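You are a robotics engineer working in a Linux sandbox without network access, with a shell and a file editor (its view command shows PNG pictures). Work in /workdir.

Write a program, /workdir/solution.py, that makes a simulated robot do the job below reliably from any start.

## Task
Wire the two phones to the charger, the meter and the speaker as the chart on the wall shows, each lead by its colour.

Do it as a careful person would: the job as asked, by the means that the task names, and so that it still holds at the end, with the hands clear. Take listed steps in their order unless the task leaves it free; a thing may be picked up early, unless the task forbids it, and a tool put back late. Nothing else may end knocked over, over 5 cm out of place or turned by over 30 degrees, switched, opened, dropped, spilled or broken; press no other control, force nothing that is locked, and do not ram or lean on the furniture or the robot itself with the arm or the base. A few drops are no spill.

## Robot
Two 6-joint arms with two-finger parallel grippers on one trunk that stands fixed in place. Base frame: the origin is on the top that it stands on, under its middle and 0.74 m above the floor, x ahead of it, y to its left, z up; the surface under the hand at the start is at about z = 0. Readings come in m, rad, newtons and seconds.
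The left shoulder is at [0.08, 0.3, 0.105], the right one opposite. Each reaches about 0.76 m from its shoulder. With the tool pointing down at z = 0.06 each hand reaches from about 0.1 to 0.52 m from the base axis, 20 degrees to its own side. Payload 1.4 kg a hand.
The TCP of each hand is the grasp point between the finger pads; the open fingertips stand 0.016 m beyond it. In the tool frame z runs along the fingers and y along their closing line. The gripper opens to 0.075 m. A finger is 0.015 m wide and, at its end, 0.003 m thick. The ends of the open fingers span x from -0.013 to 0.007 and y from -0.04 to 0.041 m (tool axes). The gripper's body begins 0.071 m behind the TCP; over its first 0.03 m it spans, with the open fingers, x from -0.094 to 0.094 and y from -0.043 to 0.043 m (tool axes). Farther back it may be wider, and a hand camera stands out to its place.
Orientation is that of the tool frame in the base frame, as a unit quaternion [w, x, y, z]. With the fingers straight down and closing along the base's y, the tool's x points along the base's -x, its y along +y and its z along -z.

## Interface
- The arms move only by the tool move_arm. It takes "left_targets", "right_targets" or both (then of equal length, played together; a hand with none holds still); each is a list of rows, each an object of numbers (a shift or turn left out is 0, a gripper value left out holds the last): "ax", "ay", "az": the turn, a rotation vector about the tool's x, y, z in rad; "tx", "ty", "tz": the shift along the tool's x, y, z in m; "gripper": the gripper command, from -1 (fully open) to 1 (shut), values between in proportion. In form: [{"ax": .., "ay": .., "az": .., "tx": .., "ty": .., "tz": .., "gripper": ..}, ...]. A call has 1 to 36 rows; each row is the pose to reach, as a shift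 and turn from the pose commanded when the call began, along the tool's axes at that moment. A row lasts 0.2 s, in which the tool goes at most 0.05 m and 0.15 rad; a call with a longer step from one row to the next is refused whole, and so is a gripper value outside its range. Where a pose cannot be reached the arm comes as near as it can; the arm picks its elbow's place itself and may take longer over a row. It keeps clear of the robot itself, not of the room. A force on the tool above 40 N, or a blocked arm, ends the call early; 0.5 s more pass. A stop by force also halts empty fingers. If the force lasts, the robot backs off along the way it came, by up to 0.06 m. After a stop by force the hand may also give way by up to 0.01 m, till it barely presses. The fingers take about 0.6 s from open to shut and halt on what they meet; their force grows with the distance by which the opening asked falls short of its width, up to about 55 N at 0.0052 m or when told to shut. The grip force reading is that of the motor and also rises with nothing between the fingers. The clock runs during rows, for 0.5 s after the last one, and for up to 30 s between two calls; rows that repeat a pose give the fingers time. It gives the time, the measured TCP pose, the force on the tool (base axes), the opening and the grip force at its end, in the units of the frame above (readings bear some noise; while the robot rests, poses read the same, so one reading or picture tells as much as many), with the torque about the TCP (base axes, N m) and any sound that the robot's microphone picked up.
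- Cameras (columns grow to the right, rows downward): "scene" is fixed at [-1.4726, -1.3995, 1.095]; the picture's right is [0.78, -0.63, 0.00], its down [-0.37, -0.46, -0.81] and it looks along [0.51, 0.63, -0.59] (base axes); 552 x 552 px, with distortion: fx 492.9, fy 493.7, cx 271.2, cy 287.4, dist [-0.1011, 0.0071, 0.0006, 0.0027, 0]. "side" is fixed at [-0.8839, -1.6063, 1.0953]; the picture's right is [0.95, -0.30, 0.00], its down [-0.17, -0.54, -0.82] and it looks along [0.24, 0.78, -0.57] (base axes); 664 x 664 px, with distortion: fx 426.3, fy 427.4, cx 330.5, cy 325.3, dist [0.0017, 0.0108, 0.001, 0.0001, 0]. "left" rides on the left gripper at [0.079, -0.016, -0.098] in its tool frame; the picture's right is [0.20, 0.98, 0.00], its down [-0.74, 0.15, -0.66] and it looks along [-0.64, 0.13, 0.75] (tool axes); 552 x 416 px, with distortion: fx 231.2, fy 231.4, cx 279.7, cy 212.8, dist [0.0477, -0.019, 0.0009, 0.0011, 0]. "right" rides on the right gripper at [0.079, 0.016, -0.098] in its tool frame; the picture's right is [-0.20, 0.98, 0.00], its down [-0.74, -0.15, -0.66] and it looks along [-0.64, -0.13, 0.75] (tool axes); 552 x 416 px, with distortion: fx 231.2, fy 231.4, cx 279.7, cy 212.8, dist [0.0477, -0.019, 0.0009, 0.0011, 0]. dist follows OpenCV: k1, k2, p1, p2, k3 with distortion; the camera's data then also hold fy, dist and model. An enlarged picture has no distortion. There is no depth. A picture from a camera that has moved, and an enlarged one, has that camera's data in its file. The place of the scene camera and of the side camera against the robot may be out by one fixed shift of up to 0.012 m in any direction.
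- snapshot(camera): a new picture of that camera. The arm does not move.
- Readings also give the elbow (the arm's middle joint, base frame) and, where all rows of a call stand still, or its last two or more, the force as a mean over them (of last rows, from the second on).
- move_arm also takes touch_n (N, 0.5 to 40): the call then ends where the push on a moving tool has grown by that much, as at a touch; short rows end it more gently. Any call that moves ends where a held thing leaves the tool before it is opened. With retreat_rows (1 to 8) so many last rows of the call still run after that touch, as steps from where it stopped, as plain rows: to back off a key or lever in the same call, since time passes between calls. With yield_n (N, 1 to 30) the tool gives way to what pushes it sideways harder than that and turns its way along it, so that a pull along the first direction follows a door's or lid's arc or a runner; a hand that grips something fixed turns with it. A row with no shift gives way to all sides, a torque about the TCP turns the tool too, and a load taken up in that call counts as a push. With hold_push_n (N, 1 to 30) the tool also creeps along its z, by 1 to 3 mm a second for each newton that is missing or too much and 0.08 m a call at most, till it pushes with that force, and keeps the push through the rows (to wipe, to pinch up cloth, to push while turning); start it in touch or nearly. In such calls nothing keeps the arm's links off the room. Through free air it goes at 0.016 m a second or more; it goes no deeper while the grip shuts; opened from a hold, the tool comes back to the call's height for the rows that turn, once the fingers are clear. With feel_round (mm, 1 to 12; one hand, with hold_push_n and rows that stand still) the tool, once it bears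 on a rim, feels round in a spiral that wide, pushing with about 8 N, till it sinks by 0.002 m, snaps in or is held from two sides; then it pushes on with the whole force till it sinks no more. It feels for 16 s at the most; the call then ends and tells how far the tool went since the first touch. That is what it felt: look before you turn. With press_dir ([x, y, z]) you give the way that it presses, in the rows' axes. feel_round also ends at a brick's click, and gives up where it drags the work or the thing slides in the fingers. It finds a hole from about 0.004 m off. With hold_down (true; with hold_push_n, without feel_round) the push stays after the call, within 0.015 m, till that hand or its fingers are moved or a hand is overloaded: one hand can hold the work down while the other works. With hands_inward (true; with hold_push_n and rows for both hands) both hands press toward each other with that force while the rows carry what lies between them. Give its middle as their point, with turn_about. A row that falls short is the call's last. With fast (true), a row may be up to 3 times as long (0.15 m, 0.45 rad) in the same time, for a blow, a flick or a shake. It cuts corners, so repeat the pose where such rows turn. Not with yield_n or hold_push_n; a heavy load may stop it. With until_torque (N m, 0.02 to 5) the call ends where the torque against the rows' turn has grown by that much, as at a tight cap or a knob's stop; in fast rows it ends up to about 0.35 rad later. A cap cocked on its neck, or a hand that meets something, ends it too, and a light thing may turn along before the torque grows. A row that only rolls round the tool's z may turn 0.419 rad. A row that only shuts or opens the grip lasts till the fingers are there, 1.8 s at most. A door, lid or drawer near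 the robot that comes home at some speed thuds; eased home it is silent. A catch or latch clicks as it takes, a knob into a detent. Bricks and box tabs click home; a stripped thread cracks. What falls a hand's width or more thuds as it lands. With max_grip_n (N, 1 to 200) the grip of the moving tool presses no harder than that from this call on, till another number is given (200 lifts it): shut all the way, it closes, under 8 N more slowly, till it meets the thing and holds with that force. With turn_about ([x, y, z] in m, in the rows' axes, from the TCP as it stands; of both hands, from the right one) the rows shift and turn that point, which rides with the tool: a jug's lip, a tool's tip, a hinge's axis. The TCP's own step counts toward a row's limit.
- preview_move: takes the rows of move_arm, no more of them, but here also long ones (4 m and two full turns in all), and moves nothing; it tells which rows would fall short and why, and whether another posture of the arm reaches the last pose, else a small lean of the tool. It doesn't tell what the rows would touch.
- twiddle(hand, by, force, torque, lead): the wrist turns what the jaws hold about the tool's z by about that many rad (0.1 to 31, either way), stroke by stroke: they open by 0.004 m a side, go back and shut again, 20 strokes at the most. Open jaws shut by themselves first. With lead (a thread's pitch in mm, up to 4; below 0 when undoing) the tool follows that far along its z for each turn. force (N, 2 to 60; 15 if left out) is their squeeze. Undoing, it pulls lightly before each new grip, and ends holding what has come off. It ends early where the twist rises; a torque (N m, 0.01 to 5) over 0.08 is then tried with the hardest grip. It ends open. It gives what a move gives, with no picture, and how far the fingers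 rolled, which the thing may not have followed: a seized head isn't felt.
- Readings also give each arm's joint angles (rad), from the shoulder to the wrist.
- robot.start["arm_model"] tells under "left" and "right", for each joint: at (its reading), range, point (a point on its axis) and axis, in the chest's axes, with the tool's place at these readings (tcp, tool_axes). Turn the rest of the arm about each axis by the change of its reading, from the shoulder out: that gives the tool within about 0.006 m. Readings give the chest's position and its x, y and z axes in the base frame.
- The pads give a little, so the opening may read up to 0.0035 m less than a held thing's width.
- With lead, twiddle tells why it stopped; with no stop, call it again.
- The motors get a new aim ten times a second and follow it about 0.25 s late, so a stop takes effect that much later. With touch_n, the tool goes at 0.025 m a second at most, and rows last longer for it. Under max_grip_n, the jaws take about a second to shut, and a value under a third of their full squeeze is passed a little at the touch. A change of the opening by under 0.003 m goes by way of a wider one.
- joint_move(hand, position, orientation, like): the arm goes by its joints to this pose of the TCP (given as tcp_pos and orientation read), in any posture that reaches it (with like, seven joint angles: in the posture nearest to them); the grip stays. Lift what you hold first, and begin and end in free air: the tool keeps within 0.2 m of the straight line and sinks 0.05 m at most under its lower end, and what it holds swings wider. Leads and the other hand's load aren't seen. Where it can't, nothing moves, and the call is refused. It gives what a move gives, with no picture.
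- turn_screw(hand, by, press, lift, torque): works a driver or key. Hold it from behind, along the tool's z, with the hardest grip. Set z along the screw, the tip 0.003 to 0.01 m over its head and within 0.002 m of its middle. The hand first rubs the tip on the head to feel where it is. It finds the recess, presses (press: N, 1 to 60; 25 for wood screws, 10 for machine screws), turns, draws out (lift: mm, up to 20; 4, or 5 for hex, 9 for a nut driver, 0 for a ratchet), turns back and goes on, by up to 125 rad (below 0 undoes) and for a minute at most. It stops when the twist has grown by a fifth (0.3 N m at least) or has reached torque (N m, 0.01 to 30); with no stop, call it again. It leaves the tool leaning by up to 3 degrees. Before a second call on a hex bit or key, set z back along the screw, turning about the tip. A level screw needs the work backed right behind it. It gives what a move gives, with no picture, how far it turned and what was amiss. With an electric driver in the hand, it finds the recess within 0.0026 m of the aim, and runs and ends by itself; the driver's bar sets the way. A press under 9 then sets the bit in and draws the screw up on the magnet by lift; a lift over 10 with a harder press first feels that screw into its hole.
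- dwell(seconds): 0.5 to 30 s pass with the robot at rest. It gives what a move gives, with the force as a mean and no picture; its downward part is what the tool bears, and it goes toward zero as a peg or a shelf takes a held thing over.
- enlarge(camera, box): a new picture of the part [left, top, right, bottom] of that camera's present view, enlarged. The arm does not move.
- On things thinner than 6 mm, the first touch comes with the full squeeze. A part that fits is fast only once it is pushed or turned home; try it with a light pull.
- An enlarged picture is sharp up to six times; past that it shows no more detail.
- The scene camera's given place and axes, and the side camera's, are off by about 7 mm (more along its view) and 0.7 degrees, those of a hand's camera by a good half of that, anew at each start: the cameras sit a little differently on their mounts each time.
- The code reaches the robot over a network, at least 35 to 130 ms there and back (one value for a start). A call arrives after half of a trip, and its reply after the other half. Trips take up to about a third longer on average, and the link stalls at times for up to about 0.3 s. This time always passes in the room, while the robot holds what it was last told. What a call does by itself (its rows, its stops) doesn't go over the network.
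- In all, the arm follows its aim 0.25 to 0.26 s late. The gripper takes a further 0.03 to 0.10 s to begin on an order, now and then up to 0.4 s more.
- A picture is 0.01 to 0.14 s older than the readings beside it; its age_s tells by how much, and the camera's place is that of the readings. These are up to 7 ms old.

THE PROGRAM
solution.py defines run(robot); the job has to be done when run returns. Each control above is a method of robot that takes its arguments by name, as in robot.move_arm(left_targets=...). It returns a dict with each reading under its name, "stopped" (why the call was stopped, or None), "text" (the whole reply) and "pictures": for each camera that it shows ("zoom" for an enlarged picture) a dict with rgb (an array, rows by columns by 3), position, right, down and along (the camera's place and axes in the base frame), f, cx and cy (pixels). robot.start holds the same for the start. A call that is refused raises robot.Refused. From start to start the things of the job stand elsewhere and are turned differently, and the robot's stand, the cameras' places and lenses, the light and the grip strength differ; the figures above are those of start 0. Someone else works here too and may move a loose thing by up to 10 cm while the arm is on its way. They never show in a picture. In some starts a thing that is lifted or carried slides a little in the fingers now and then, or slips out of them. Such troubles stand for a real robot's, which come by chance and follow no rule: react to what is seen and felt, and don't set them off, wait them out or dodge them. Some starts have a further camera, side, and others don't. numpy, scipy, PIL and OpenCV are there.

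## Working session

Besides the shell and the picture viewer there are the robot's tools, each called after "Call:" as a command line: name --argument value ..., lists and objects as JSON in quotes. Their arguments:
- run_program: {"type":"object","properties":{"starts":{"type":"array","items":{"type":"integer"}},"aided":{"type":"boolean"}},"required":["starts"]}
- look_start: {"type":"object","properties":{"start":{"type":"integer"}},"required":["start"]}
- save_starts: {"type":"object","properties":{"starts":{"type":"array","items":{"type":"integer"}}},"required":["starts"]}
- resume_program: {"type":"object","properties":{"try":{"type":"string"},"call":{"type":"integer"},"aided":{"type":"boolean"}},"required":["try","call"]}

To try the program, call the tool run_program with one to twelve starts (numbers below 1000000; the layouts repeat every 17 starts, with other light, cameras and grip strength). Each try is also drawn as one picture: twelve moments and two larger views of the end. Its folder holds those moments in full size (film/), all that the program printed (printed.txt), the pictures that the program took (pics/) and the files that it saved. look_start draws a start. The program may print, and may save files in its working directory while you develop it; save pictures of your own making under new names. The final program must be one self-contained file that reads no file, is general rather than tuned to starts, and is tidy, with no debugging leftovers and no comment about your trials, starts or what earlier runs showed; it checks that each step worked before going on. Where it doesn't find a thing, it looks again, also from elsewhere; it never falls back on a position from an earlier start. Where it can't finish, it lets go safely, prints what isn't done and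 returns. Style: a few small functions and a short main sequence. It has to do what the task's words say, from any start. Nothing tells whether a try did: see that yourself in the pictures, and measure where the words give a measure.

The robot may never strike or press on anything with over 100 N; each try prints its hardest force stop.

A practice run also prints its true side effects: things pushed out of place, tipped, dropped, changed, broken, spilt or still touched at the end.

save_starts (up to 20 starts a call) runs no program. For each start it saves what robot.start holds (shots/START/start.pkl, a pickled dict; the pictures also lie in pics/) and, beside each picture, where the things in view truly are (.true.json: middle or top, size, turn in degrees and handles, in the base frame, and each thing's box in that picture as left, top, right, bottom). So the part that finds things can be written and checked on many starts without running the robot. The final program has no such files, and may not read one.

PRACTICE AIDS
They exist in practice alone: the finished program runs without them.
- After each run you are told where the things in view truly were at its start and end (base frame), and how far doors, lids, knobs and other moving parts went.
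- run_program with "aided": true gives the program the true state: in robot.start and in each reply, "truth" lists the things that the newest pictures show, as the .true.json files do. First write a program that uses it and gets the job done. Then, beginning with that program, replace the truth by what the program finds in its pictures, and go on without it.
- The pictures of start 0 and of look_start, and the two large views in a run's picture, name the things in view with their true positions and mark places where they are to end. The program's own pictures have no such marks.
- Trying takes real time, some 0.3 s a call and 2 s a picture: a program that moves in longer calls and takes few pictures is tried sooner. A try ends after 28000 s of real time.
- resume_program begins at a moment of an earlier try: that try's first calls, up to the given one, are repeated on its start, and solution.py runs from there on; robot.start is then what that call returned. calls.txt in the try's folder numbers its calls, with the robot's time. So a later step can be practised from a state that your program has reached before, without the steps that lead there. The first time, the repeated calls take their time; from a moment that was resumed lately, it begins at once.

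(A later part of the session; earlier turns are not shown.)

```bash
cd /workdir && cat dev/c_things.py dev/d_hand.py
```

```text
# ---------------------------------------------------------------- the things (sizes in mm)

SHELF_TOP, SHELF_FRONT, SHELF_ENDS = 30, -3.5, (-307.4, 227.7)
# y of the middle, width, depth, height, edge radius, tint
DEVICES = {'speaker': (175, 84, 70, 72, 2.8, 'grey'), 'white phone': (78, 66, 135, 15, 3.8, 'any'),
           'charger': (-40, 126, 90, 44, 3.4, 'grey'), 'meter': (-166, 84, 60, 44, 3.7, 'yellow'),
           'pink phone': (-263, 66, 135, 15, 3.8, 'pink')}
# device, kind, y, z
SOCKETS = {'speaker 5 V': ('speaker', 'barrel', 195, 45), 'speaker AUX': ('speaker', 'jack', 155, 45),
           'white phone jack': ('white phone', 'jack', 97, 36.6), 'white phone USB': ('white phone', 'C', 70, 36.6),
           'charger 5 V': ('charger', 'barrel', 2, 45), 'charger 1': ('charger', 'A', -40, 45),
           'charger 2': ('charger', 'A', -82, 45), 'meter IN': ('meter', 'C', -146, 45),
           'meter OUT': ('meter', 'A', -186, 45), 'pink phone USB': ('pink phone', 'C', -263, 36.6)}
# half width and half height of the dark opening
OPENINGS = {'barrel': (2.7, 2.7), 'jack': (2, 2), 'A': (6.37, 2.46), 'C': (4.85, 1.8)}
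# width and height of the body, length of the metal tip
PLUGS = {'barrel': (11, 11, 10), 'jack': (10, 10, 14), 'A': (16, 9, 9), 'C': (13, 8, 7)}
BODY = 26 * MM
MIDDLE = np.array([-BODY / 2, 0, 0])


def opening_edges(kind, y, z):
    wide, high = OPENINGS[kind]
    if wide == high:
        angles = np.arange(12) * np.pi / 6
        ring, count = np.c_[np.cos(angles), np.sin(angles)] / np.cos(np.pi / 12), 1
    else:
        ring, count = np.array([[-1, -1], [1, -1], [1, 1], [-1, 1]]), 4
    corners = np.c_[0 * ring[:, 0], ring * [wide, high] + [y, z]] * MM
    return patch_edges(corners, [-1, 0, 0], 'any', 'any', count, hole=True)


def device_box(name):
    y, width, depth, height = DEVICES[name][:4]
    return np.array([[0, y - width / 2, SHELF_TOP], [depth, y + width / 2, SHELF_TOP + height]]) * MM


def device_edges(name):
    """A device's openings and its outline above the cradle, or a phone's screen."""
    (low, high), (radius, tint) = device_box(name), DEVICES[name][4:]
    parts = [opening_edges(*socket[1:]) for socket in SOCKETS.values() if socket[0] == name]
    if 'phone' in name:
        screen = grid((low[0] + 4 * MM, high[0] - 3 * MM), (low[1] + 4.1 * MM, high[1] - 4.1 * MM), [high[2]])
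        return parts + [patch_edges(screen[[0, 1, 3, 2]], [0, 0, 1], 'grey', 'any', 14)]
    outline = box_edges(low, high, radius * MM, tint, keep=lambda normal: normal[2] >= 0)
    return parts + [outline[outline['at'][:, 2] > 40 * MM]]


def shelf_shape():
    board = np.array([[SHELF_FRONT, SHELF_ENDS[0], 0], [140, SHELF_ENDS[1], SHELF_TOP]]) * MM
    edges = [box_edges(*board, .3 * MM, 'wood', 'green', 5 * MM, lambda normal: normal[0] < 0 and normal[2] <= 0)]
    edges += [part for name in DEVICES for part in device_edges(name)]
    return Shape(edges, np.array([board] + [device_box(name) for name in DEVICES]) + [[1.2 * MM], [-1.2 * MM]])


def shelf_spots():
    along = np.linspace(*SHELF_ENDS, 32)[1:-1]
    parts = [spots('wood', 1, [SHELF_FRONT], along, (4, 26)), spots('green', 1, (-9, -20), along, [0]),
             spots('green', 1, [SHELF_FRONT], np.add(SHELF_ENDS, (-5, 5)), (5, 10, 15))]
    for y, width, _, height, _, tint in DEVICES.values():
        across = y + np.linspace(-.42, .42, 6) * width
        parts.append(spots('grey' if tint == 'any' else tint, 1 + (tint in ('yellow', 'pink')), [0], across,
                           SHELF_TOP + height * np.array([.2, .55, .85])))
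    return np.vstack(parts) * [MM, MM, MM, 1, 1]


def plug_box(size):
    return np.array([[-BODY, -size[0] / 2 * MM, -size[1] / 2 * MM], [0, size[0] / 2 * MM, size[1] / 2 * MM]])


def plug_shape(size, colour):
    """A plug's body. It is glossy, so its rim and any face seen at a flat angle take on other colours."""
    body, neck = plug_box(size), np.array([[-9, -2.9, -2.9], [0, 2.9, 2.9]]) * MM - [BODY, 0, 0]
    edges, black = np.r_[box_edges(*body, 2 * MM, colour, step=MM), corner_edges(*body, 2 * MM, colour)], colour == 'black'
    edges['radius'] -= (.27 if black else .1) * MM
    edges['inside'][black | (edges['at'][:, 2] > 0) & (edges['at'][:, 0] > -3 * MM)] = TINT['any']
    edges['hole'] = black
    return Shape([edges], [body + [[.8 * MM], [-.8 * MM]], neck], .2 * black)


def plug_spots(colour):
    """Points on a plug and its cable, and round it, about the middle of its body."""
    return np.vstack([spots(colour, 1, np.linspace(-10, 10, 7), (-3.5, 0, 3.5), [0]),
                      spots(colour, 2, (-15, -19, -23, -27), [0], [0]),
                      spots(colour, -1, (-8, 0, 8), (-13, 13), [0]),
                      spots(colour, -1, (-22, -28), (-8, 8), [0]),
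                      spots(colour, -1.5, (19, 23), (-3, 0, 3), [0])]) * [MM, MM, MM, 1, 1]


def middle(pose):
    """The middle of a plug's body."""
    return carry(pose, MIDDLE)


def socket_pose(name):
    return shift(0, *np.multiply(SOCKETS[name][2:], MM))


SHELF = shelf_shape()


# ---------------------------------------------------------------- a hand and its camera

FULL_WIDTH = 75 * MM
FINGERTIP = np.array([7, 1.1, 16]) * MM  # the corner nearest the camera, from the finger's inner face
# cuts through a finger: z, least and most x, least and most y from its inner face
FINGER = [grid((xa, xb), (ya, yb), [z]) * MM for z, xa, xb, ya, yb in (
    (16, -6, 7, 0, 2.3), (-11.5, -31, 7.6, .5, 7), (-38, -52, 8, 2, 17.5), (-70, -60, 10, 3, 32))]
PALM = grid((-20, 30), (-45, 45), (-66, -90)) * MM
JOINT_SLACK = .025  # a turn that takes up a joint's friction and play
ELBOW_STRAIGHT = .3  # an arm is hard to steer near this angle
WHOLE_VIEW = [20, 30, 540, 416]
TRAVEL_HEIGHT = .095
ROW_KEYS, LONGEST_ROW = ('tx', 'ty', 'tz', 'ax', 'ay', 'az'), (.046, .138, .16)


def camera_pose(shot):
    return frame(shot['position'], Rotation.from_matrix(np.c_[shot['right'], shot['down'], shot['along']]).as_matrix())


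def aloft(pose):
    return shift(z=max(TRAVEL_HEIGHT - pose[2, 3], 0)) @ pose


class Hand:
    """One arm. Its readings are off, so a Kalman filter learns their errors from pictures of the shelf.

    The errors are six joint offsets, six joint sags, the tool's mounting and the shelf's place.
    """

    def __init__(self, robot, side):
        self.robot, self.side, self.reply = robot, side, robot.start
        self.outward = 1 if side == 'left' else -1
        model, joints = robot.start['arm_model'][side], [0, 1, 3, 4, 5, 6]
        chest = np.array(robot.start['chest position'])
        self.zero, self.limits = np.array(model['at'])[joints], np.array(model['range'])[joints]
        self.limits[2, 0] = ELBOW_STRAIGHT + .2
        self.points, self.axes = np.array(model['point'])[joints] + chest, unit(np.array(model['axis'])[joints])
        self.tip = frame(model['tcp'] + chest, Rotation.from_matrix(np.transpose(model['tool_axes'])).as_matrix())
        self.lens = robot.start['pictures'][side]
        self.eye = inv(self.reading()) @ camera_pose(self.lens)
        self.gains = balance(self.lens['rgb'], None)
        self.errors = np.r_[np.zeros(18), .44, .1, 0]
        self.doubt = np.diag(np.r_[.05, [.03] * 5, [.1] * 6, [.004] * 3, [.01] * 3, .04, .09, .002] ** 2)
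        self.learnt_at, self.shut, self.heard = np.eye(4), False, ''

    def read(self, name):
        return np.array(self.reply[f'{self.side}_{name}'])

    def reading(self):
        return frame(self.read('tcp_pos'), Rotation.from_quat(np.roll(self.read('orientation'), -1)).as_matrix())

    def forward(self, joints):
        """The tool's pose at these joint angles, and its Jacobian."""
        pose, axes, points = np.eye(4), [], []
        for axis, point, angle in zip(self.axes, self.points, joints - self.zero):
            axes.append(pose[:3, :3] @ axis)
            points.append(carry(pose, point))
            turn = rot(axis * angle)
            pose = pose @ frame(point - turn @ point, turn)
        pose = pose @ self.tip
        return pose, np.hstack([np.cross(axes, pose[:3, 3] - points), axes]).T

    def true_pose(self, joints, errors=None):
        errors = self.errors if errors is None else errors
        pose, rates = self.forward(joints)
        load = rates[2] + np.cross(rates[3:].T, -.1 * pose[:3, 2])[:, 2]
        return frame(-errors[18:]) @ self.forward(joints + errors[:6] + errors[6:12] * load)[0] @ nudge(errors[12:18])

    def solve(self, target, model, joints):
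        """The joint angles at which the model gives the target pose, or None."""
        for _ in range(40):
            pose = model(joints)
            miss = (gap(pose, target).reshape(2, 3) @ pose[:3, :3].T).ravel()
            if norm(miss) < 5e-5:
                return joints
            rates = self.forward(joints)[1]
            step = np.linalg.solve(rates.T @ rates + 1e-5 * np.eye(6), rates.T @ miss)
            joints = joints + step * min(1, .4 / np.abs(step).max())
            joints[2] = max(joints[2], ELBOW_STRAIGHT)
        return None

    def reach(self, target, joints):
        """The joint angles near these that truly bring the tool to the target."""
        joints = self.solve(target, self.true_pose, joints)
        if joints is None:
            raise Trouble('a place is out of reach')
        return joints

    def joints(self):
        rough = self.read('joint angles')[[0, 1, 3, 4, 5, 6]]
        exact = self.solve(self.reading(), lambda joints: self.forward(joints)[0], rough)
        return rough if exact is None else exact

    def pose(self):
        return self.true_pose(self.joints())

    def leeway(self, *targets):
        """How far the joints stay from their limits at these poses, in radians.

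        Negative if a pose is out of reach, or brings the gripper close to the shoulder or the trunk.
        """
        least = 1.
        for target in targets:
            gripper = carry(target, [[0, 0, 0], [0, 0, -.13], self.eye[:3, 3]]) + self.errors[18:]
            shoulder = np.clip(gripper, [*self.points[0, :2], 0], [*self.points[0, :2], .18])
            cramped = gripper[0, 0] < .17 or norm(gripper[:, :2], axis=1).min() < .095
            cramped |= norm(gripper - shoulder, axis=1).min() < .13
            joints = None if cramped else self.solve(target, self.true_pose, self.zero)
            if joints is None:
                return -1.
            least = min(least, *(joints - self.limits[:, 0]), *(self.limits[:, 1] - joints))
        return least

    def unsureness(self):
        """The pose's rates of change with the errors, and its covariance, in the tool's axes."""
        joints = self.joints()
        pose = self.true_pose(joints)
        rates = np.transpose([gap(pose, self.true_pose(joints, self.errors + step)) / MM for step in np.eye(21) * MM])
        return rates, rates @ self.doubt @ rates.T + spread(1.2, .25)

    def learn(self, measured, covariance):
        """Update the errors from a measured pose of the tool, unless it is much like the last one."""
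        if norm(gap(self.learnt_at, measured) * [1, 1, 1, .1, .1, .1]) < 15 * MM:
            return
        before = self.errors
        for _ in range(2):
            rates, expected = self.unsureness()
            gain = self.doubt @ rates.T @ inv(expected + 4 * covariance)
            self.errors = before + gain @ (gap(self.pose(), measured) + rates @ (self.errors - before))
        self.doubt, self.learnt_at = self.doubt - gain @ rates @ self.doubt, measured

    def play(self, path, grip=None, **options):
        """Move as the joints do along a path that begins where they are, while the fingers go to an opening."""
        poses = [self.forward(path[0])[0]]
        for a, b in zip(path, path[1:]):
            way = norm(gap(poses[-1], self.forward(b)[0]).reshape(2, 3), axis=1)
            count = 1 + int(max(np.r_[way, np.abs(b - a).max()] / LONGEST_ROW))
            poses += [self.forward(joints)[0] for joints in np.linspace(a, b, count + 1)[1:]]
        for i in range(0, len(poses) - 1, 36):
            rows = [dict(zip(ROW_KEYS, gap(poses[i], pose).tolist())) for pose in poses[i + 1:i + 37]]
            if grip is not None:
                rows[0]['gripper'], self.shut = float(1 - 2 * grip / FULL_WIDTH), not grip
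            self.reply = self.robot.move_arm(**{f'{self.side}_targets': rows}, **options)
            self.heard += self.reply.get('heard') or ''
            if self.reply['stopped']:
                raise Trouble(self.reply['stopped'])

    def open(self, width):
        self.play([self.joints()] * 3, grip=width)

    def close(self, force):
        self.play([self.joints()] * 3, grip=0, max_grip_n=force)

    def holds(self):
        return self.shut and self.read('width') > 4 * MM

    def go(self, *targets, stride=35 * MM, grip=None):
        """Move through these poses on straight lines, turning about the vertical the way that the wrist can."""
        path, here = [self.joints()], self.pose()
        for target in targets:
            yaws = np.array([heading(here), heading(target)])
            a, b = (level((0, 0, 0), -yaw) @ frame(axes=pose[:3, :3]) for yaw, pose in zip(yaws, (here, target)))
            way, lean = target[:3, 3] - here[:3, 3], gap(a, b)
            count = int(max(norm(way) / stride, (norm(lean) + np.ptp(yaws)) / (3.7 * stride))) + 1
            for t in np.arange(1, count + 1) / count:
                waypoint = level(here[:3, 3] + t * way, yaws @ [1 - t, t]) @ a @ nudge(t * lean)
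                joints = self.solve(waypoint, self.true_pose, path[-1])
                path += [] if joints is None else [joints]
            here = target
        path.append(self.reach(here, path[-1]))
        self.play([path[0], *np.clip(path[1:], *(self.limits + [.02, -.02]).T)], grip)

    def travel(self, *targets, **options):
        """Go up, over to the first pose, down to it and on through the others."""
        high = [aloft(pose) for pose in (self.pose(), targets[0]) if pose[2, 3] < TRAVEL_HEIGHT - .01]
        self.go(*high, *targets, **options)

    def park(self):
        self.travel(tool(np.array([.27, .42 * self.outward, .17]) - self.errors[18:], 0, 25 * DEG))

    def glide(self, step, run_up):
        """Move by a small step, but arrive along run_up, so that every joint's friction acts as last time."""
        joints, pose = self.joints(), self.pose() @ nudge(step)
        end, start = self.reach(pose, joints), self.reach(frame(-run_up) @ pose, joints)
        way = np.copysign(np.maximum(np.abs(end - start), JOINT_SLACK), end - start)
        self.play([joints, *(end - t * way for t in (1, 1, .7, .45, .25, .1, 0, 0))])

    def look(self, point=None, size=None):
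        """A picture of the whole view, or one enlarged to show so many metres round a point."""
        pose, box = self.pose(), WHOLE_VIEW
        if point is not None:
            x, y, z = carry(inv(pose @ self.eye), point)
            half = np.clip(self.lens['f'] * size / z / 2, 46, 260) * np.array([1, .755])
            centre = np.array([self.lens['cx'], self.lens['cy']]) + self.lens['f'] * np.array([x, y]) / z
            centre = np.clip(centre, half, [552, 416] - half)
            box = np.rint(np.r_[centre - half, centre + half]).astype(int).tolist()
        reply = self.robot.enlarge(camera=self.side, box=box)
        shot = reply['pictures']['zoom']
        self.heard += reply.get('heard') or ''
        self.gains = balance(shot['rgb'], self.gains)
        return self.hide_fingers(Picture(shot, pose @ self.eye, self.gains))

    def hide_fingers(self, picture, sides=(-1, 1)):
        pose = picture.pose @ inv(self.eye)
        picture.free[:] = 1
        picture.cover(carry(pose, PALM), MM)
        for side in sides:
            for cuts in zip(FINGER, FINGER[1:]):
                picture.cover(carry(pose, (np.vstack(cuts) + [0, self.read('width') / 2, 0]) * [1, side, 1]), .7 * MM)
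        return picture

    def calibrate_eye(self):
        """Place the camera by where it sees the open fingertips, dark against the wall."""
        picture = self.look(carry(self.pose(), FINGERTIP * [1, 0, 1]), .12)
        bright, view, lhs, rhs = picture.hsv[..., 2], inv(self.eye), [], []
        dark = (bright < (np.percentile(bright, 3) + np.median(bright)) / 2).astype(np.uint8)
        for side in (-1, 1):
            point = carry(view, (FINGERTIP + [0, self.read('width') / 2, 0]) * [1, side, 1])
            (x, y), r = picture.project(point).astype(int), int(16 * MM * picture.f / point[2])
            left, top = max(x - r, 0), max(y - r, 0)
            labels = cv2.connectedComponents(dark[top:y + 2 * r, left:x + r])[1]
            if not labels[-1].any():
                raise Trouble('a fingertip is not to be seen')
            rows, columns = np.nonzero(labels == np.bincount(labels[-1][labels[-1] > 0]).argmax())
            end = rows <= rows.min() + .6 * MM * picture.f / point[2]
            seen = np.array([columns[end].mean() + left, rows.min() + top - .5])
            across = np.c_[np.eye(2), (picture.centre - seen) / picture.f]
            lhs.append(across @ view[:3, :3])
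            rhs.append(across @ point)
        correction = frame(np.linalg.lstsq(np.vstack(lhs), np.concatenate(rhs), rcond=None)[0])
        if norm(correction[:3, 3]) > 20 * MM:
            raise Trouble('the fingertips are not where they should be')
        self.eye = correction @ self.eye
```

```bash
cd /workdir && cat dev/e_find.py dev/hook.py dev/mk.sh tmp/ev.sh
```

```text
# ---------------------------------------------------------------- finding things

LEAD_COLOURS = ('black', 'blue', 'orange', 'purple', 'red')
# maps with a point for each millimetre
TABLE = np.dstack(np.broadcast_arrays(np.c_[-450:-5], np.r_[-420:520], 4)) * MM
WALL = np.dstack(np.broadcast_arrays(200, np.r_[300:-350:-1], np.c_[80:350])) * MM
# size is the body's width and height as it lies; a stretch of cable counts as a thin plug with the real one ahead
Plug = namedtuple('Plug', 'colour kind size pose ahead', defaults=[np.eye(4)])


class TopView(Picture):
    """A picture redrawn as a map of the table, as if under even light."""

    def __init__(self, picture):
        pixels, self.pose = picture.pixels(TABLE), picture.pose
        self.free = np.float32(peek(picture.free, pixels) > .99)
        rgb = np.where(self.free[..., None], peek(picture.rgb, pixels), TABLE_COLOUR)
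        self.hsv = cv2.cvtColor(rgb, cv2.COLOR_RGB2HSV)
        light = cv2.medianBlur(np.uint8(np.clip(self.hsv[..., 2] * 255, 1, 255)), 31)
        self.hsv[..., 2] *= TABLE_COLOUR[1] * 255 / light

    @staticmethod
    def pixels(points):
        return (points - TABLE[0, 0])[..., 1::-1] / MM

    def shows(self, tint):
        return likeness(self.hsv, TINT[tint]) * self.free

    def search(self, marks, seeds, least):
        """The level poses at these seeds where the marks match best, each well away from the better ones."""
        turns = np.array([level((0, 0, 0), yaw) for yaw in np.arange(-180, 180, 10) * DEG])
        poses, found = np.tile(turns, (len(seeds), 1, 1)), []
        poses[:, :3, 3] = np.repeat(seeds, len(turns), 0)
        scores = self.match(marks, poses, .5) if len(seeds) else np.zeros(1)
        while scores.max() > least and len(found) < 4:
            best = poses[scores.argmax()]
            found.append(best @ frame(-MIDDLE))
            near = np.abs(carry(inv(best), poses[:, :3, 3]))
            scores[(near[:, 0] < 24 * MM) & (near[:, 1] < 10 * MM)] = 0
        return found


def in_axes(covariance, pose):
    """A covariance given in a pose's axes, in those of its parent frame."""
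    turn = np.kron(np.eye(2), pose[:3, :3])
    turn[:3, 3:] = np.cross(np.eye(3), pose[:3, 3]) @ pose[:3, :3]
    return turn @ covariance @ turn.T


def guess_shelf(picture, covariance):
    """The shelf's rough pose, by its colours."""
    mean, wide, marks = np.zeros(6), covariance, shelf_spots()
    for blur, count in zip(np.geomspace(6, 1, 10), [6000] + [800] * 9):
        steps = RNG.multivariate_normal(mean, wide, count)
        poses = np.array([nudge(step) for step in steps])
        score = 150 * picture.match(marks, poses, blur * picture.f / 250) - .3 * dot(steps @ inv(covariance), steps)
        best = steps[np.argsort(-score)[:60]]
        wide = .75 * (best - mean).T @ (best - mean) / len(best) + .15 * wide
        mean = best.mean(0)
    return nudge(mean)


def see_shelf(hand, picture):
    """Fit the shelf, learn the arm's errors from it and correct the picture's pose; tells if it worked."""
    pose = hand.pose()
    covariance = in_axes(hand.unsureness()[1], pose)
    lost, fits = np.trace(hand.doubt[18:, 18:]) > 9e-3, []
    for attempt in range(3):
        start = guess_shelf(picture, covariance) if attempt or lost else None
        fits.append(fit(SHELF, [picture], np.eye(4), 4 * covariance, (8, 5, 3, 2, 1), start))
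        shelf, unsure, share = max(fits, key=lambda found: found[2])
        say('  shelf', attempt, round(share, 2), len(SHELF.outline(picture, shelf)[0]), fmt(gap(pose, inv(shelf) @ pose)))  #D
        if share > (.55 if attempt < 2 or lost else .42) and len(SHELF.outline(picture, shelf)[0]) > 40:
            picture.pose = inv(shelf) @ picture.pose
            hand.learn(inv(shelf) @ pose, in_axes(unsure, inv(pose) @ shelf))
            return True
    show('noshelf', picture, (SHELF, np.eye(4)))  #D
    return False


def chart_colours(picture):
    """The colours of the chart's lines from left to right, where all ten run side by side; or None."""
    rgb = peek(picture.rgb * picture.free[..., None], picture.pixels(WALL))
    hsv = cv2.cvtColor(rgb, cv2.COLOR_RGB2HSV)
    paper = cv2.morphologyEx(rgb.min(2), cv2.MORPH_CLOSE, np.ones((1, 17)))
    ink = (rgb.min(2) > 0) & (rgb.min(2) < .6 * paper)
    like = np.dstack([ink * .1] + [likeness(hsv * [1, 1, 0], TINT[colour]) for colour in LEAD_COLOURS[1:]])
    votes = Counter()
    for marks, row in zip(ink, like):
        runs = np.split(row, np.flatnonzero(np.diff(marks, prepend=False)))[1::2]
        lines = tuple(LEAD_COLOURS[run.mean(0).argmax()] for run in runs if 1 < len(run) < 15)
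        votes[lines] += sorted(lines) == sorted(2 * LEAD_COLOURS)
    lines, count = votes.most_common(1)[0]
    say('chart', lines, count)  #D
    return lines if count > 5 else None


def spot_plugs(view, colour, least):
    """The poses of what looks like a plug of this colour lying on the table, best first."""
    like = view.shows(colour)
    thick = (cv2.blur(like, (7, 7)) * (cv2.blur(like, (35, 35)) < .6))[::2, ::2]
    return view.search(plug_spots(colour), TABLE[::2, ::2][thick > max(.6, np.sort(thick, None)[-600])], least)


def spot_cable(view, colour, near, plug_pose):
    """Stretches of a plug's cable that lie near a pose and have bare table on both sides, nearest first."""
    along = np.linspace(-12, 12, 7)
    marks = np.vstack([spots(colour, 2, along, [0], [0]), spots('green', 1, along, (-10, -6.5, 6.5, 10), [0])])
    seeds = TABLE[(view.shows(colour) > .5) & (norm(TABLE - middle(near), axis=2) < 35 * MM)]
    parts = [part if part[:3, 0] @ near[:3, 0] > 0 else part @ level(2 * MIDDLE, np.pi)
             for part in view.search(marks * [MM, MM, MM, 1, 1], seeds, .7)]
    parts.sort(key=lambda part: norm(middle(part) - middle(near)))
    return [Plug(colour, 'cable', (4, 4), shift(z=-2 * MM) @ part, inv(part) @ plug_pose) for part in parts]


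def examine(picture, colour, sizes, near):
    """The plug that lies near a point, with whichever of these sizes (and their kinds) fits best; or None.

    Its cable may hold it rolled to a side or nose down.
    """
    guesses = [pose for pose in spot_plugs(TopView(picture), colour, .4) if norm(middle(pose) - near) < 25 * MM]
    best, least = None, .65
    for guess, (roll, pitch), size in product(guesses[:1], ((0, 0), (0, 22), (30, 5), (-30, 5)), sizes):
        doubt = .12 * bool(pitch)
        if least + doubt < 1:
            place = np.r_[middle(guess)[:2], (size[1] / 2 + pitch / 4 + abs(roll) / 20) * MM]
            prior = level(place, heading(guess)) @ frame(axes=rot([roll * DEG, pitch * DEG, 0])) @ frame(-MIDDLE)
            pose, _, share = fit(plug_shape(size, colour), [picture], prior, spread((4, 4, 2), (6, 6, 10), MIDDLE),
                                 (5, 3, 2, 1))
            say('  examine', colour, size, roll, pitch, fmt(pose), round(share, 2))  #D
            if share - doubt > least:
                best, least = Plug(colour, sizes[size], size, pose), share - doubt
    show('examine', picture, *([(plug_shape(best.size, colour), best.pose)] if best else []))  #D
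    return best


def crowded(picture, plug):
    """Whether anything lies beside the plug, where the fingers would catch it."""
    half = plug.size[0] / 2
    picture.cover(carry(plug.pose, grid(*plug_box(plug.size).T)), 0)
    beside = grid(np.arange(-27, -5, .5), np.r_[-half - 7:-half - 1:.5, half + 1.5:half + 7.5:.5], [0]) * MM
    pixels = picture.pixels(carry(plug.pose, beside) * [1, 1, 0] + [0, 0, 2 * MM]).reshape(44, -1, 2)
    other = (1 - likeness(peek(picture.hsv, pixels), TINT['green'])) * peek(picture.free, pixels)
    say('  crowded', round(float(cv2.blur(other, (4, 6)).max()), 2))  #D
    return cv2.blur(other, (4, 6)).max() > .7

# ---- development hook
import pickle, time, os, traceback
np.set_printoptions(suppress=True, precision=2, linewidth=200)
class Rec:
    def __init__(s, robot, replay=None, upto=0):
        s.robot = robot; s.log = []; s.replay = []; s.Refused = getattr(robot, 'Refused', Exception)
        if replay:
            s.start, log = load_log(replay); s.replay = log[:upto]
        else: s.start = robot.start
    def __getattr__(s, name):
        def call(**k):
            if len(s.log) > 950: raise RuntimeError('development cap')
            if s.replay:
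                n, k0, r = s.replay.pop(0); assert n == name, (n, name, len(s.log))
            else:
                if s.robot is None: raise SystemExit('log over')
                r = getattr(s.robot, name)(**k)
            s.log.append((name, k, r))
            for l in r['text'].split('\n'):
                if name != 'enlarge' and not l.startswith(('stops so far', 'left_', 'right_', 'chest', 'clock', 'left joints', 'right joints')): print('  ![%d]' % len(s.log), l[:300])
            return r
        return call
    def dump(s):
        log = []
        for n, k, r in s.log:
            r = dict(r); r.pop('text', None) if False else None
            if r.get('pictures'): r['pictures'] = {c: dict(p, rgb=cv2.imencode('.png', p['rgb'])[1]) for c, p in r['pictures'].items()}
            log.append((n, k, r))
        pickle.dump((s.start, log), open('log.pkl', 'wb'))
def load_log(path):
    start, log = pickle.load(open(path + '/log.pkl', 'rb'))
    for n, k, r in log:
        for p in (r.get('pictures') or {}).values(): p['rgb'] = cv2.imdecode(p['rgb'], 1)
    return start, log
def draw(picture, items, s=1.5):
    im = cv2.resize((np.clip(picture.rgb,0,1) ** .8 * 255 * (.7 + .3 * picture.free[..., None])).astype(np.uint8)[:, :, ::-1], None, fx=s, fy=s, interpolation=cv2.INTER_CUBIC)
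    for shape, pose in items:
        for u in picture.project(shape.outline(picture, pose)[1]):
            cv2.circle(im, tuple(int(v) for v in np.clip((u + .5) * s * 16 - 8, -1e6, 1e6)), 16, (255, 255, 0), -1, cv2.LINE_AA, 4)
    return np.ascontiguousarray(np.rot90(im, 2))
def show(name, picture, *items):
    cv2.imwrite('d%03d_%s.jpg' % (len(REC.log), name), draw(picture, items))
def fmt(pose_or_step):
    v = gap(np.eye(4), pose_or_step) if np.ndim(pose_or_step) == 2 else pose_or_step
    return '[%.1f %.1f %.1f | %.1f %.1f %.1f]' % (*(v[:3] / MM), *(v[3:] / DEG))
def say(*a): print('[%d]' % len(REC.log), *a)
_main = run
def run(robot):
    global REC
    REC = Rec(robot, *REPLAY)
    try: _main(REC)
    except Exception: traceback.print_exc(file=__import__('sys').stdout)
    finally:
        if robot is not None: REC.dump()
#!/bin/sh
# usage: mk.sh [extra.py ...]   builds the development solution.py (with hook)
cd /workdir; (cat dev/a_geom.py dev/b_vision.py dev/c_things.py dev/d_hand.py dev/e_find.py dev/f_handle.py dev/g_job.py; echo "REPLAY=()"; cat /dev/null "$@" dev/hook.py) > solution.py; python3 -c "import solution"
#!/bin/sh
# key events of a run
grep -E "MOVE|LAID|PUT|SEATED|ORDER|Trying|Laying|Giving|!\[|Not plugged|All five|Traceback" /workdir/runs/$1/printed.txt | grep -v -E "stops so far|heard: snap" | cut -c1-${2:-150}
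```

```bash
cd /workdir && sh tmp/ev.sh 024_start75 170 | head -70; echo ------; sh tmp/ev.sh 024_start80 170 | head -100
```

```text
[38] ORDER black {'black': ['orange'], 'blue': ['black', 'orange', 'red'], 'orange': ['purple', 'red'], 'purple': ['blue'], 'red': ['black', 'orange']}
[43] MOVE orange meter IN (13, 8) [-56.5 30.7 4.3 | 1.7 0.5 -9.7] False left 22 0 cost 0.87 [-100.  310.] 65.4
[54] PUT [-120.  310.    4.] 0 0.0
[65] ORDER black {'black': [], 'blue': ['red'], 'orange': ['purple', 'red'], 'purple': ['blue'], 'red': ['black']}
[72] MOVE black white phone jack (10, 10) [-39.2 118.0 6.3 | 4.8 -1.7 50.4] True left 40 0 cost 0.03 [ 0. 97.] 125.0
[86] LAID -1 [-120.  180.] [-116.7 188.5 4.0 | 0.0 0.0 30.0] ((10, 10), '[-115.0 188.9 1.1 | 4.0 4.6 31.2]') True
[93] LAID -1 [-100.  160.] [-90.7 166.5 4.0 | 0.0 0.0 30.0] ((10, 10), '[-94.4 163.1 5.2 | -49.1 -11.9 24.6]') False
[112] SEATED white phone jack
[117] MOVE black speaker AUX (10, 10) [-82.1 174.2 5.0 | -1.5 -1.2 26.6] True left 40 0 cost 0.03 None 213.2
[143] SEATED speaker AUX
[152] ORDER red {'blue': ['red'], 'orange': ['purple', 'red'], 'purple': ['blue'], 'red': []}
[157] MOVE red speaker 5 V (11, 11) [-87.5 -23.4 4.9 | 0.3 0.2 21.6] True left 40 0 cost 0.28 [  0. 195.] 266.5
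[171] LAID 1 [-110.  130.] [-92.7 111.5 4.0 | 0.0 0.0 -30.0] ((11, 11), '[-96.0 117.6 6.8 | 41.3 -3.1 -28.5]') True
[178] LAID 1 [-80.  50.] [-62.7 41.5 4.0 | 0.0 0.0 -30.0] ((11, 11), '[-66.2 45.7 7.5 | -38.3 11.8 -28.2]') False
[195] SEATED speaker 5 V
[200] MOVE red charger 5 V (11, 11) [-63.0 50.0 5.5 | 0.2 0.0 -27.9] True left 40 0 cost 0.03 None 353.0
[228] SEATED charger 5 V
[237] ORDER orange {'blue': ['purple'], 'orange': [], 'purple': ['blue']}
[242] MOVE orange meter IN (13, 8) [-105.6 311.2 4.6 | 1.1 0.4 5.6] True left 40 0 cost 0.17 [   0. -146.] 409.9
[256] LAID -1 [-120.  -70.] [-93.8 -55.6 4.0 | 0.0 0.0 20.0] None None
[263] LAID -1 [-150.  -40.] [-113.2 -41.7 4.0 | 0.0 0.0 10.0] ((16, 9), '[-114.3 -41.7 2.1 | -16.4 -5.8 13.6]') False
[280] SEATED meter IN
[285] MOVE orange charger 2 (16, 9) [-108.7 -29.7 4.4 | -1.9 1.4 38.3] True left 40 0 cost -0.00 None 502.6
[311] SEATED charger 2
[320] ORDER blue {'blue': ['purple'], 'purple': ['blue']}
[325] MOVE purple meter OUT (16, 9) [-45.4 25.9 5.2 | -1.4 1.2 9.3] False left 22 0 cost 1.44 [-100.  390.] 558.5
[336] PUT [-120.  390.    4.] 0 0.0
[347] ORDER blue {'blue': [], 'purple': ['blue']}
[351] MOVE blue white phone USB (13, 8) [-63.1 -239.7 4.0 | -1.5 1.3 -2.7] True left 40 0 cost 0.34 [ 0. 70.] 611.8
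[366] LAID 1 [-120.  -10.] [-85.8 5.6 4.0 | 0.0 0.0 -20.0] None None
[373] LAID 1 [-150.  -20.] [-136.0 -34.4 4.0 | 0.0 0.0 -40.0] ((16, 9), '[-133.9 -30.6 2.0 | -1.8 3.5 -36.3]') False
Laying a plug down again: a blue plug has shifted in the fingers
[375] PUT [-160.   30.    4.] 0 0.094
[383] MOVE blue white phone USB (13, 8) [-144.1 31.2 2.5 | 0.1 4.4 -9.2] True left 40 0 cost 0.25 [ 0. 70.] 696.2
[397] LAID 1 [-110.  -10.] [-94.0 -26.4 4.0 | 0.0 0.0 -40.0] ((16, 9), '[-97.9 -18.5 6.8 | 34.4 -12.2 -36.9]') False
[416] SEATED white phone USB
[421] MOVE blue charger 1 (16, 9) [-89.7 -22.5 3.5 | 0.3 0.3 -29.1] True left 40 0 cost -0.00 None 757.2
[466] SEATED charger 1
[475] ORDER purple {'purple': []}
[480] MOVE purple meter OUT (16, 9) [-106.3 388.2 5.5 | 0.8 3.1 -9.4] True left 40 0 cost 0.19 [   0. -186.] 830.0
[494] LAID 1 [-120. -270.] [-90.0 -298.4 4.0 | 0.0 0.0 -40.0] ((8, 13), '[-93.7 -294.0 4.5 | -29.6 17.9 -37.7]') False
[501] LAID 1 [ -80. -240.] [-50.0 -262.4 4.0 | 0.0 0.0 -40.0] ((8, 13), '[-54.4 -256.2 7.7 | -37.7 13.4 -36.6]') True
[508] LAID 1 [-160. -300.] [-130.0 -328.4 4.0 | 0.0 0.0 -40.0] ((8, 13), '[-133.4 -323.5 4.1 | -34.2 21.8 -35.9]') True
Laying a plug down again: a purple plug does not go into meter OUT
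[598] PUT [-150. -190.    4.] 0 0.049
[606] MOVE purple meter OUT (16, 9) [-123.2 -221.0 5.9 | 15.8 -9.8 -49.7] True left 40 0 cost 0.57 [   0. -186.] 1034.7
[620] LAID 1 [-130. -280.] [-83.6 -268.0 4.0 | 0.0 0.0 -50.0] ((13, 8), '[-89.3 -261.3 3.6 | 6.2 -2.9 -52.4]') False
Laying a plug down again: a purple plug has shifted in the fingers
[622] PUT [-150. -220.    4.] 0 0.043
[631] MOVE purple meter OUT (16, 9) [-127.4 -228.9 6.6 | 24.6 -3.2 -17.7] True right 40 0 cost 0.46 [   0. -186.] 1088.2
Trying again: something lies against a purple plug
[639] MOVE purple pink phone USB (13, 8) [-91.4 -258.1 4.1 | 1.5 0.6 -43.3] True right 40 0 cost 0.75 [   0. -263.] 1098.0
[653] LAID -1 [-160. -150.] [-153.2 -141.7 4.0 | 0.0 0.0 10.0] ((16, 9), '[-155.7 -144.8 4.0 | 10.5 1.3 1.1]') False
[670] SEATED pink phone USB
[675] MOVE purple meter OUT (16, 9) [-133.4 -152.3 2.6 | -15.2 11.9 112.8] True right 40 0 cost -0.00 None 1154.4
Trying again: something lies against a purple plug
[682] MOVE purple meter OUT (4, 4) [-103.7 -207.5 2.0 | 0.0 0.0 30.0] False right 5 0 cost 2.37 None 1166.7
[688] PUT [-120. -320.    4.] 40 0.025
[695] MOVE purple meter OUT (16, 9) [-99.4 -348.7 6.5 | 31.6 -0.3 -1.2] False right 22 0 cost 0.99 None 1186.7
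[702] PUT [-100. -320.    4.] 0 0.043
[729] ORDER orange {'orange': [], 'purple': []}
Trying again: no loose orange plug is to be seen
Trying again: no loose orange plug is to be seen
Trying again: no loose orange plug is to be seen
Trying again: no loose orange plug is to be seen
Trying again: no loose orange plug is to be seen
Trying again: no loose orange plug is to be seen
Traceback (most recent call last):
------
[38] ORDER purple {'black': ['orange'], 'blue': ['orange', 'purple', 'red'], 'orange': ['purple'], 'purple': [], 'red': ['black', 'orange']}
[43] MOVE purple meter OUT (16, 9) [-148.2 -38.5 4.5 | 0.4 0.5 15.6] True right 40 0 cost 0.11 [   0. -186.] 61.5
[58] LAID 1 [-120. -270.] [-104.7 -288.5 4.0 | 0.0 0.0 -30.0] ((8, 13), '[-107.0 -285.4 6.2 | -39.2 13.3 -29.4]') False
[65] LAID 1 [ -90. -320.] [-71.8 -318.4 4.0 | 0.0 0.0 -20.0] ((8, 13), '[-76.2 -315.4 6.6 | -44.4 9.6 -20.5]') False
[72] LAID 1 [-100. -250.] [-80.7 -254.5 4.0 | 0.0 0.0 -30.0] ((13, 8), '[-86.2 -250.1 5.8 | 45.1 -11.0 -32.0]') False
[93] SEATED meter OUT
[98] MOVE purple pink phone USB (13, 8) [-76.6 -257.4 3.1 | 0.1 1.9 -21.8] True right 40 0 cost 0.03 None 190.1
[122] SEATED pink phone USB
[131] ORDER orange {'black': ['orange'], 'blue': ['orange', 'red'], 'orange': [], 'red': ['black', 'blue', 'orange']}
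[135] MOVE orange charger 2 (16, 9) [-135.3 151.8 7.4 | 12.6 1.1 32.3] True left 40 0 cost 0.14 [  0. -82.] 235.6
Trying again: something lies against a orange plug
[145] MOVE orange meter IN (4, 4) [-161.7 133.5 2.0 | 0.0 0.0 30.0] False left 5 0 cost 2.57 None 251.2
[151] PUT [-120.  -30.    4.] -40 0.065
[159] MOVE orange charger 2 (16, 9) [-140.7 89.6 7.0 | 1.3 0.1 47.1] True left 40 0 cost 0.15 [  0. -82.] 271.6
Trying again: something lies against a orange plug
[167] MOVE orange meter IN (8, 13) [-145.6 15.9 7.6 | -4.8 -6.8 -45.5] False left 22 0 cost 1.91 None 283.7
Trying again: something lies against a orange plug
[175] MOVE orange meter IN (4, 4) [-192.2 39.3 2.0 | 0.0 0.0 10.0] False left 5 0 cost 2.42 None 296.4
[181] PUT [-120.  -30.    4.] 0 0.116
[189] MOVE orange meter IN (13, 8) [-163.3 -58.5 5.5 | -38.9 47.2 -75.9] True left 40 0 cost 0.22 [   0. -146.] 317.7
Trying again: something lies against a orange plug
[197] MOVE orange charger 2 (4, 4) [-170.5 42.7 2.0 | 0.0 0.0 -60.0] False left 5 0 cost 2.57 None 332.3
  ![202] stopped in row 2 (left hand): the held thing left the tool; the commanded pose is now the measured one
Trying again: stopped in row 2 (left hand): the held thing left the tool; the commanded pose is now the measured one
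[211] ORDER black {'black': [], 'blue': ['red'], 'red': ['black', 'blue']}
[216] MOVE black white phone jack (10, 10) [-64.9 131.2 5.5 | 1.7 0.5 28.0] True left 40 0 cost 0.09 [ 0. 97.] 365.3
[230] LAID -1 [-80. 180.] [-54.7 198.5 4.0 | 0.0 0.0 30.0] ((10, 10), '[-58.5 193.2 6.2 | 18.6 11.3 26.0]') False
[253] SEATED white phone jack
[258] MOVE black speaker AUX (10, 10) [-51.1 190.8 5.2 | -0.1 -1.8 23.5] True left 40 0 cost 0.03 None 433.3
[284] SEATED speaker AUX
[293] ORDER red {'blue': ['red'], 'red': ['blue']}
[299] MOVE blue white phone USB (13, 8) [-112.6 29.0 3.6 | -1.1 0.2 17.8] False left 22 0 cost 1.39 [-100.  390.] 489.4
[310] PUT [-120.  390.    4.] 0 0.0
[321] ORDER red {'blue': ['red'], 'red': []}
[326] MOVE red speaker 5 V (11, 11) [-44.2 60.7 5.7 | -0.6 0.4 -2.3] True left 40 0 cost 0.38 [  0. 195.] 550.1
[340] LAID 1 [-90.  90.] [-52.7 65.5 4.0 | 0.0 0.0 -30.0] ((11, 11), '[-58.0 70.6 7.2 | 47.1 -2.2 -33.2]') True
[347] LAID 1 [-80.  30.] [-56.7 23.5 4.0 | 0.0 0.0 -30.0] ((11, 11), '[-63.3 27.2 7.1 | -30.5 15.5 -30.1]') False
[366] SEATED speaker 5 V
[371] MOVE red charger 5 V (11, 11) [-61.1 28.8 5.2 | 2.0 6.5 -32.4] True left 40 0 cost 0.03 None 630.5
[399] SEATED charger 5 V
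[408] ORDER blue {'blue': []}
[413] MOVE blue charger 1 (16, 9) [-95.1 326.8 4.4 | -0.5 -0.1 -8.0] True left 40 0 cost 0.50 [  0. -40.] 684.7
[427] LAID -1 [-140.   20.] [-117.8 38.4 4.0 | 0.0 0.0 20.0] ((8, 13), '[-120.8 36.5 6.1 | -1.0 -0.0 21.6]') False
[434] LAID -1 [-90.  10.] [-79.2 1.7 4.0 | 0.0 0.0 -10.0] ((13, 8), '[-81.5 3.4 5.0 | -20.2 7.7 -3.3]') True
[441] LAID -1 [-80.  70.] [-63.0 70.0 4.0 | 0.0 0.0 0.0] ((13, 8), '[-65.4 67.5 6.5 | -46.8 1.2 0.9]') True
[466] SEATED charger 1
[471] MOVE blue white phone USB (8, 13) [-58.8 116.9 9.0 | -4.0 -9.4 31.0] False left 22 0 cost 1.75 None 825.5
Trying again: something lies against a blue plug
[478] MOVE blue white phone USB (4, 4) [-109.0 87.4 2.0 | 0.0 0.0 40.0] False left 5 0 cost 2.33 None 834.4
[484] PUT [-80.  60.   4.] 40 0.217
[491] MOVE blue white phone USB (13, 8) [-75.4 69.1 4.3 | -6.8 13.9 42.4] True left 40 0 cost 0.03 None 851.9
Trying again: something lies against a blue plug
[498] MOVE blue white phone USB (4, 4) [-129.0 16.4 2.0 | 0.0 0.0 40.0] False left 5 0 cost 2.33 None 861.6
[504] PUT [-80.  80.   4.] 40 0.311
[511] MOVE blue white phone USB (13, 8) [-61.6 84.0 4.2 | -3.0 9.9 27.0] True left 40 0 cost 0.03 None 878.7
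[537] SEATED white phone USB
[561] ORDER orange {'orange': []}
[567] MOVE orange charger 2 (16, 9) [-31.9 0.6 4.3 | 1.0 4.4 -23.2] True left 40 0 cost 0.80 [  0. -82.] 941.9
  ![575] heard: pop, pop
[581] LAID 1 [-110. -140.] [-119.6 -112.0 4.0 | 0.0 0.0 -50.0] ((8, 13), '[-122.8 -106.7 6.4 | -15.2 7.6 -48.9]') True
[588] LAID 1 [-140. -140.] [-147.6 -118.0 4.0 | 0.0 0.0 -50.0] ((8, 13), '[-151.1 -112.8 5.2 | 0.3 1.4 -45.6]') True
[595] LAID 1 [ -80. -150.] [-84.0 -126.4 4.0 | 0.0 0.0 -40.0] ((8, 13), '[-88.0 -124.4 5.3 | 0.5 2.0 -42.1]') True
Laying a plug down again: a socket is not to be seen
[613] PUT [-140. -150.    4.] 0 0.182
[628] MOVE orange meter IN (8, 13) [-124.4 -203.2 5.5 | 1.0 1.4 -50.9] False right 22 0 cost 2.81 None 1087.3
Trying again: something lies against a orange plug
[638] MOVE orange meter IN (4, 4) [-173.6 -146.0 2.0 | 0.0 0.0 -50.0] False right 5 0 cost 3.08 None 1097.9
[644] PUT [-110. -310.    4.] -40 0.126
[652] MOVE orange meter IN (4, 4) [-168.7 -260.5 2.0 | 0.0 0.0 -30.0] False right 5 0 cost 2.38 None 1118.7
[658] PUT [-110. -320.    4.] 0 0.069
[666] MOVE orange meter IN (4, 4) [-153.0 -298.0 2.0 | 0.0 0.0 0.0] False right 5 0 cost 2.37 None 1138.6
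[672] PUT [-110. -320.    4.] 40 0.07
[680] MOVE orange charger 2 (16, 9) [-134.2 -162.3 9.1 | -5.5 -0.6 33.4] True right 40 0 cost 2.30 [  0. -82.] 1155.1
Trying again: something lies against a orange plug
[688] MOVE orange meter IN (4, 4) [-166.8 -351.4 2.0 | 0.0 0.0 -20.0] False right 5 0 cost 2.37 None 1164.1
[694] PUT [ -90. -280.    4.] 40 0.239
[720] ORDER blue {'blue': [], 'orange': [], 'red': ['blue']}
[733] MOVE blue charger 1 (9, 16) [-59.1 71.6 6.4 | 21.7 -18.7 -72.7] False left 22 0 cost 1.78 None 1220.8
Trying again: a blue plug is no longer where it was
[761] MOVE blue charger 1 (4, 4) [-133.5 146.7 2.0 | -0.0 -0.0 -120.0] False left 5 0 cost 2.37 None 1254.3
  ![766] stopped in row 2 (left hand): the held thing left the tool; the commanded pose is now the measured one
Trying again: stopped in row 2 (left hand): the held thing left the tool; the commanded pose is now the measured one
Trying again: no loose blue plug is to be seen
Trying again: no loose blue plug is to be seen
Trying again: no loose blue plug is to be seen
Traceback (most recent call last):
```

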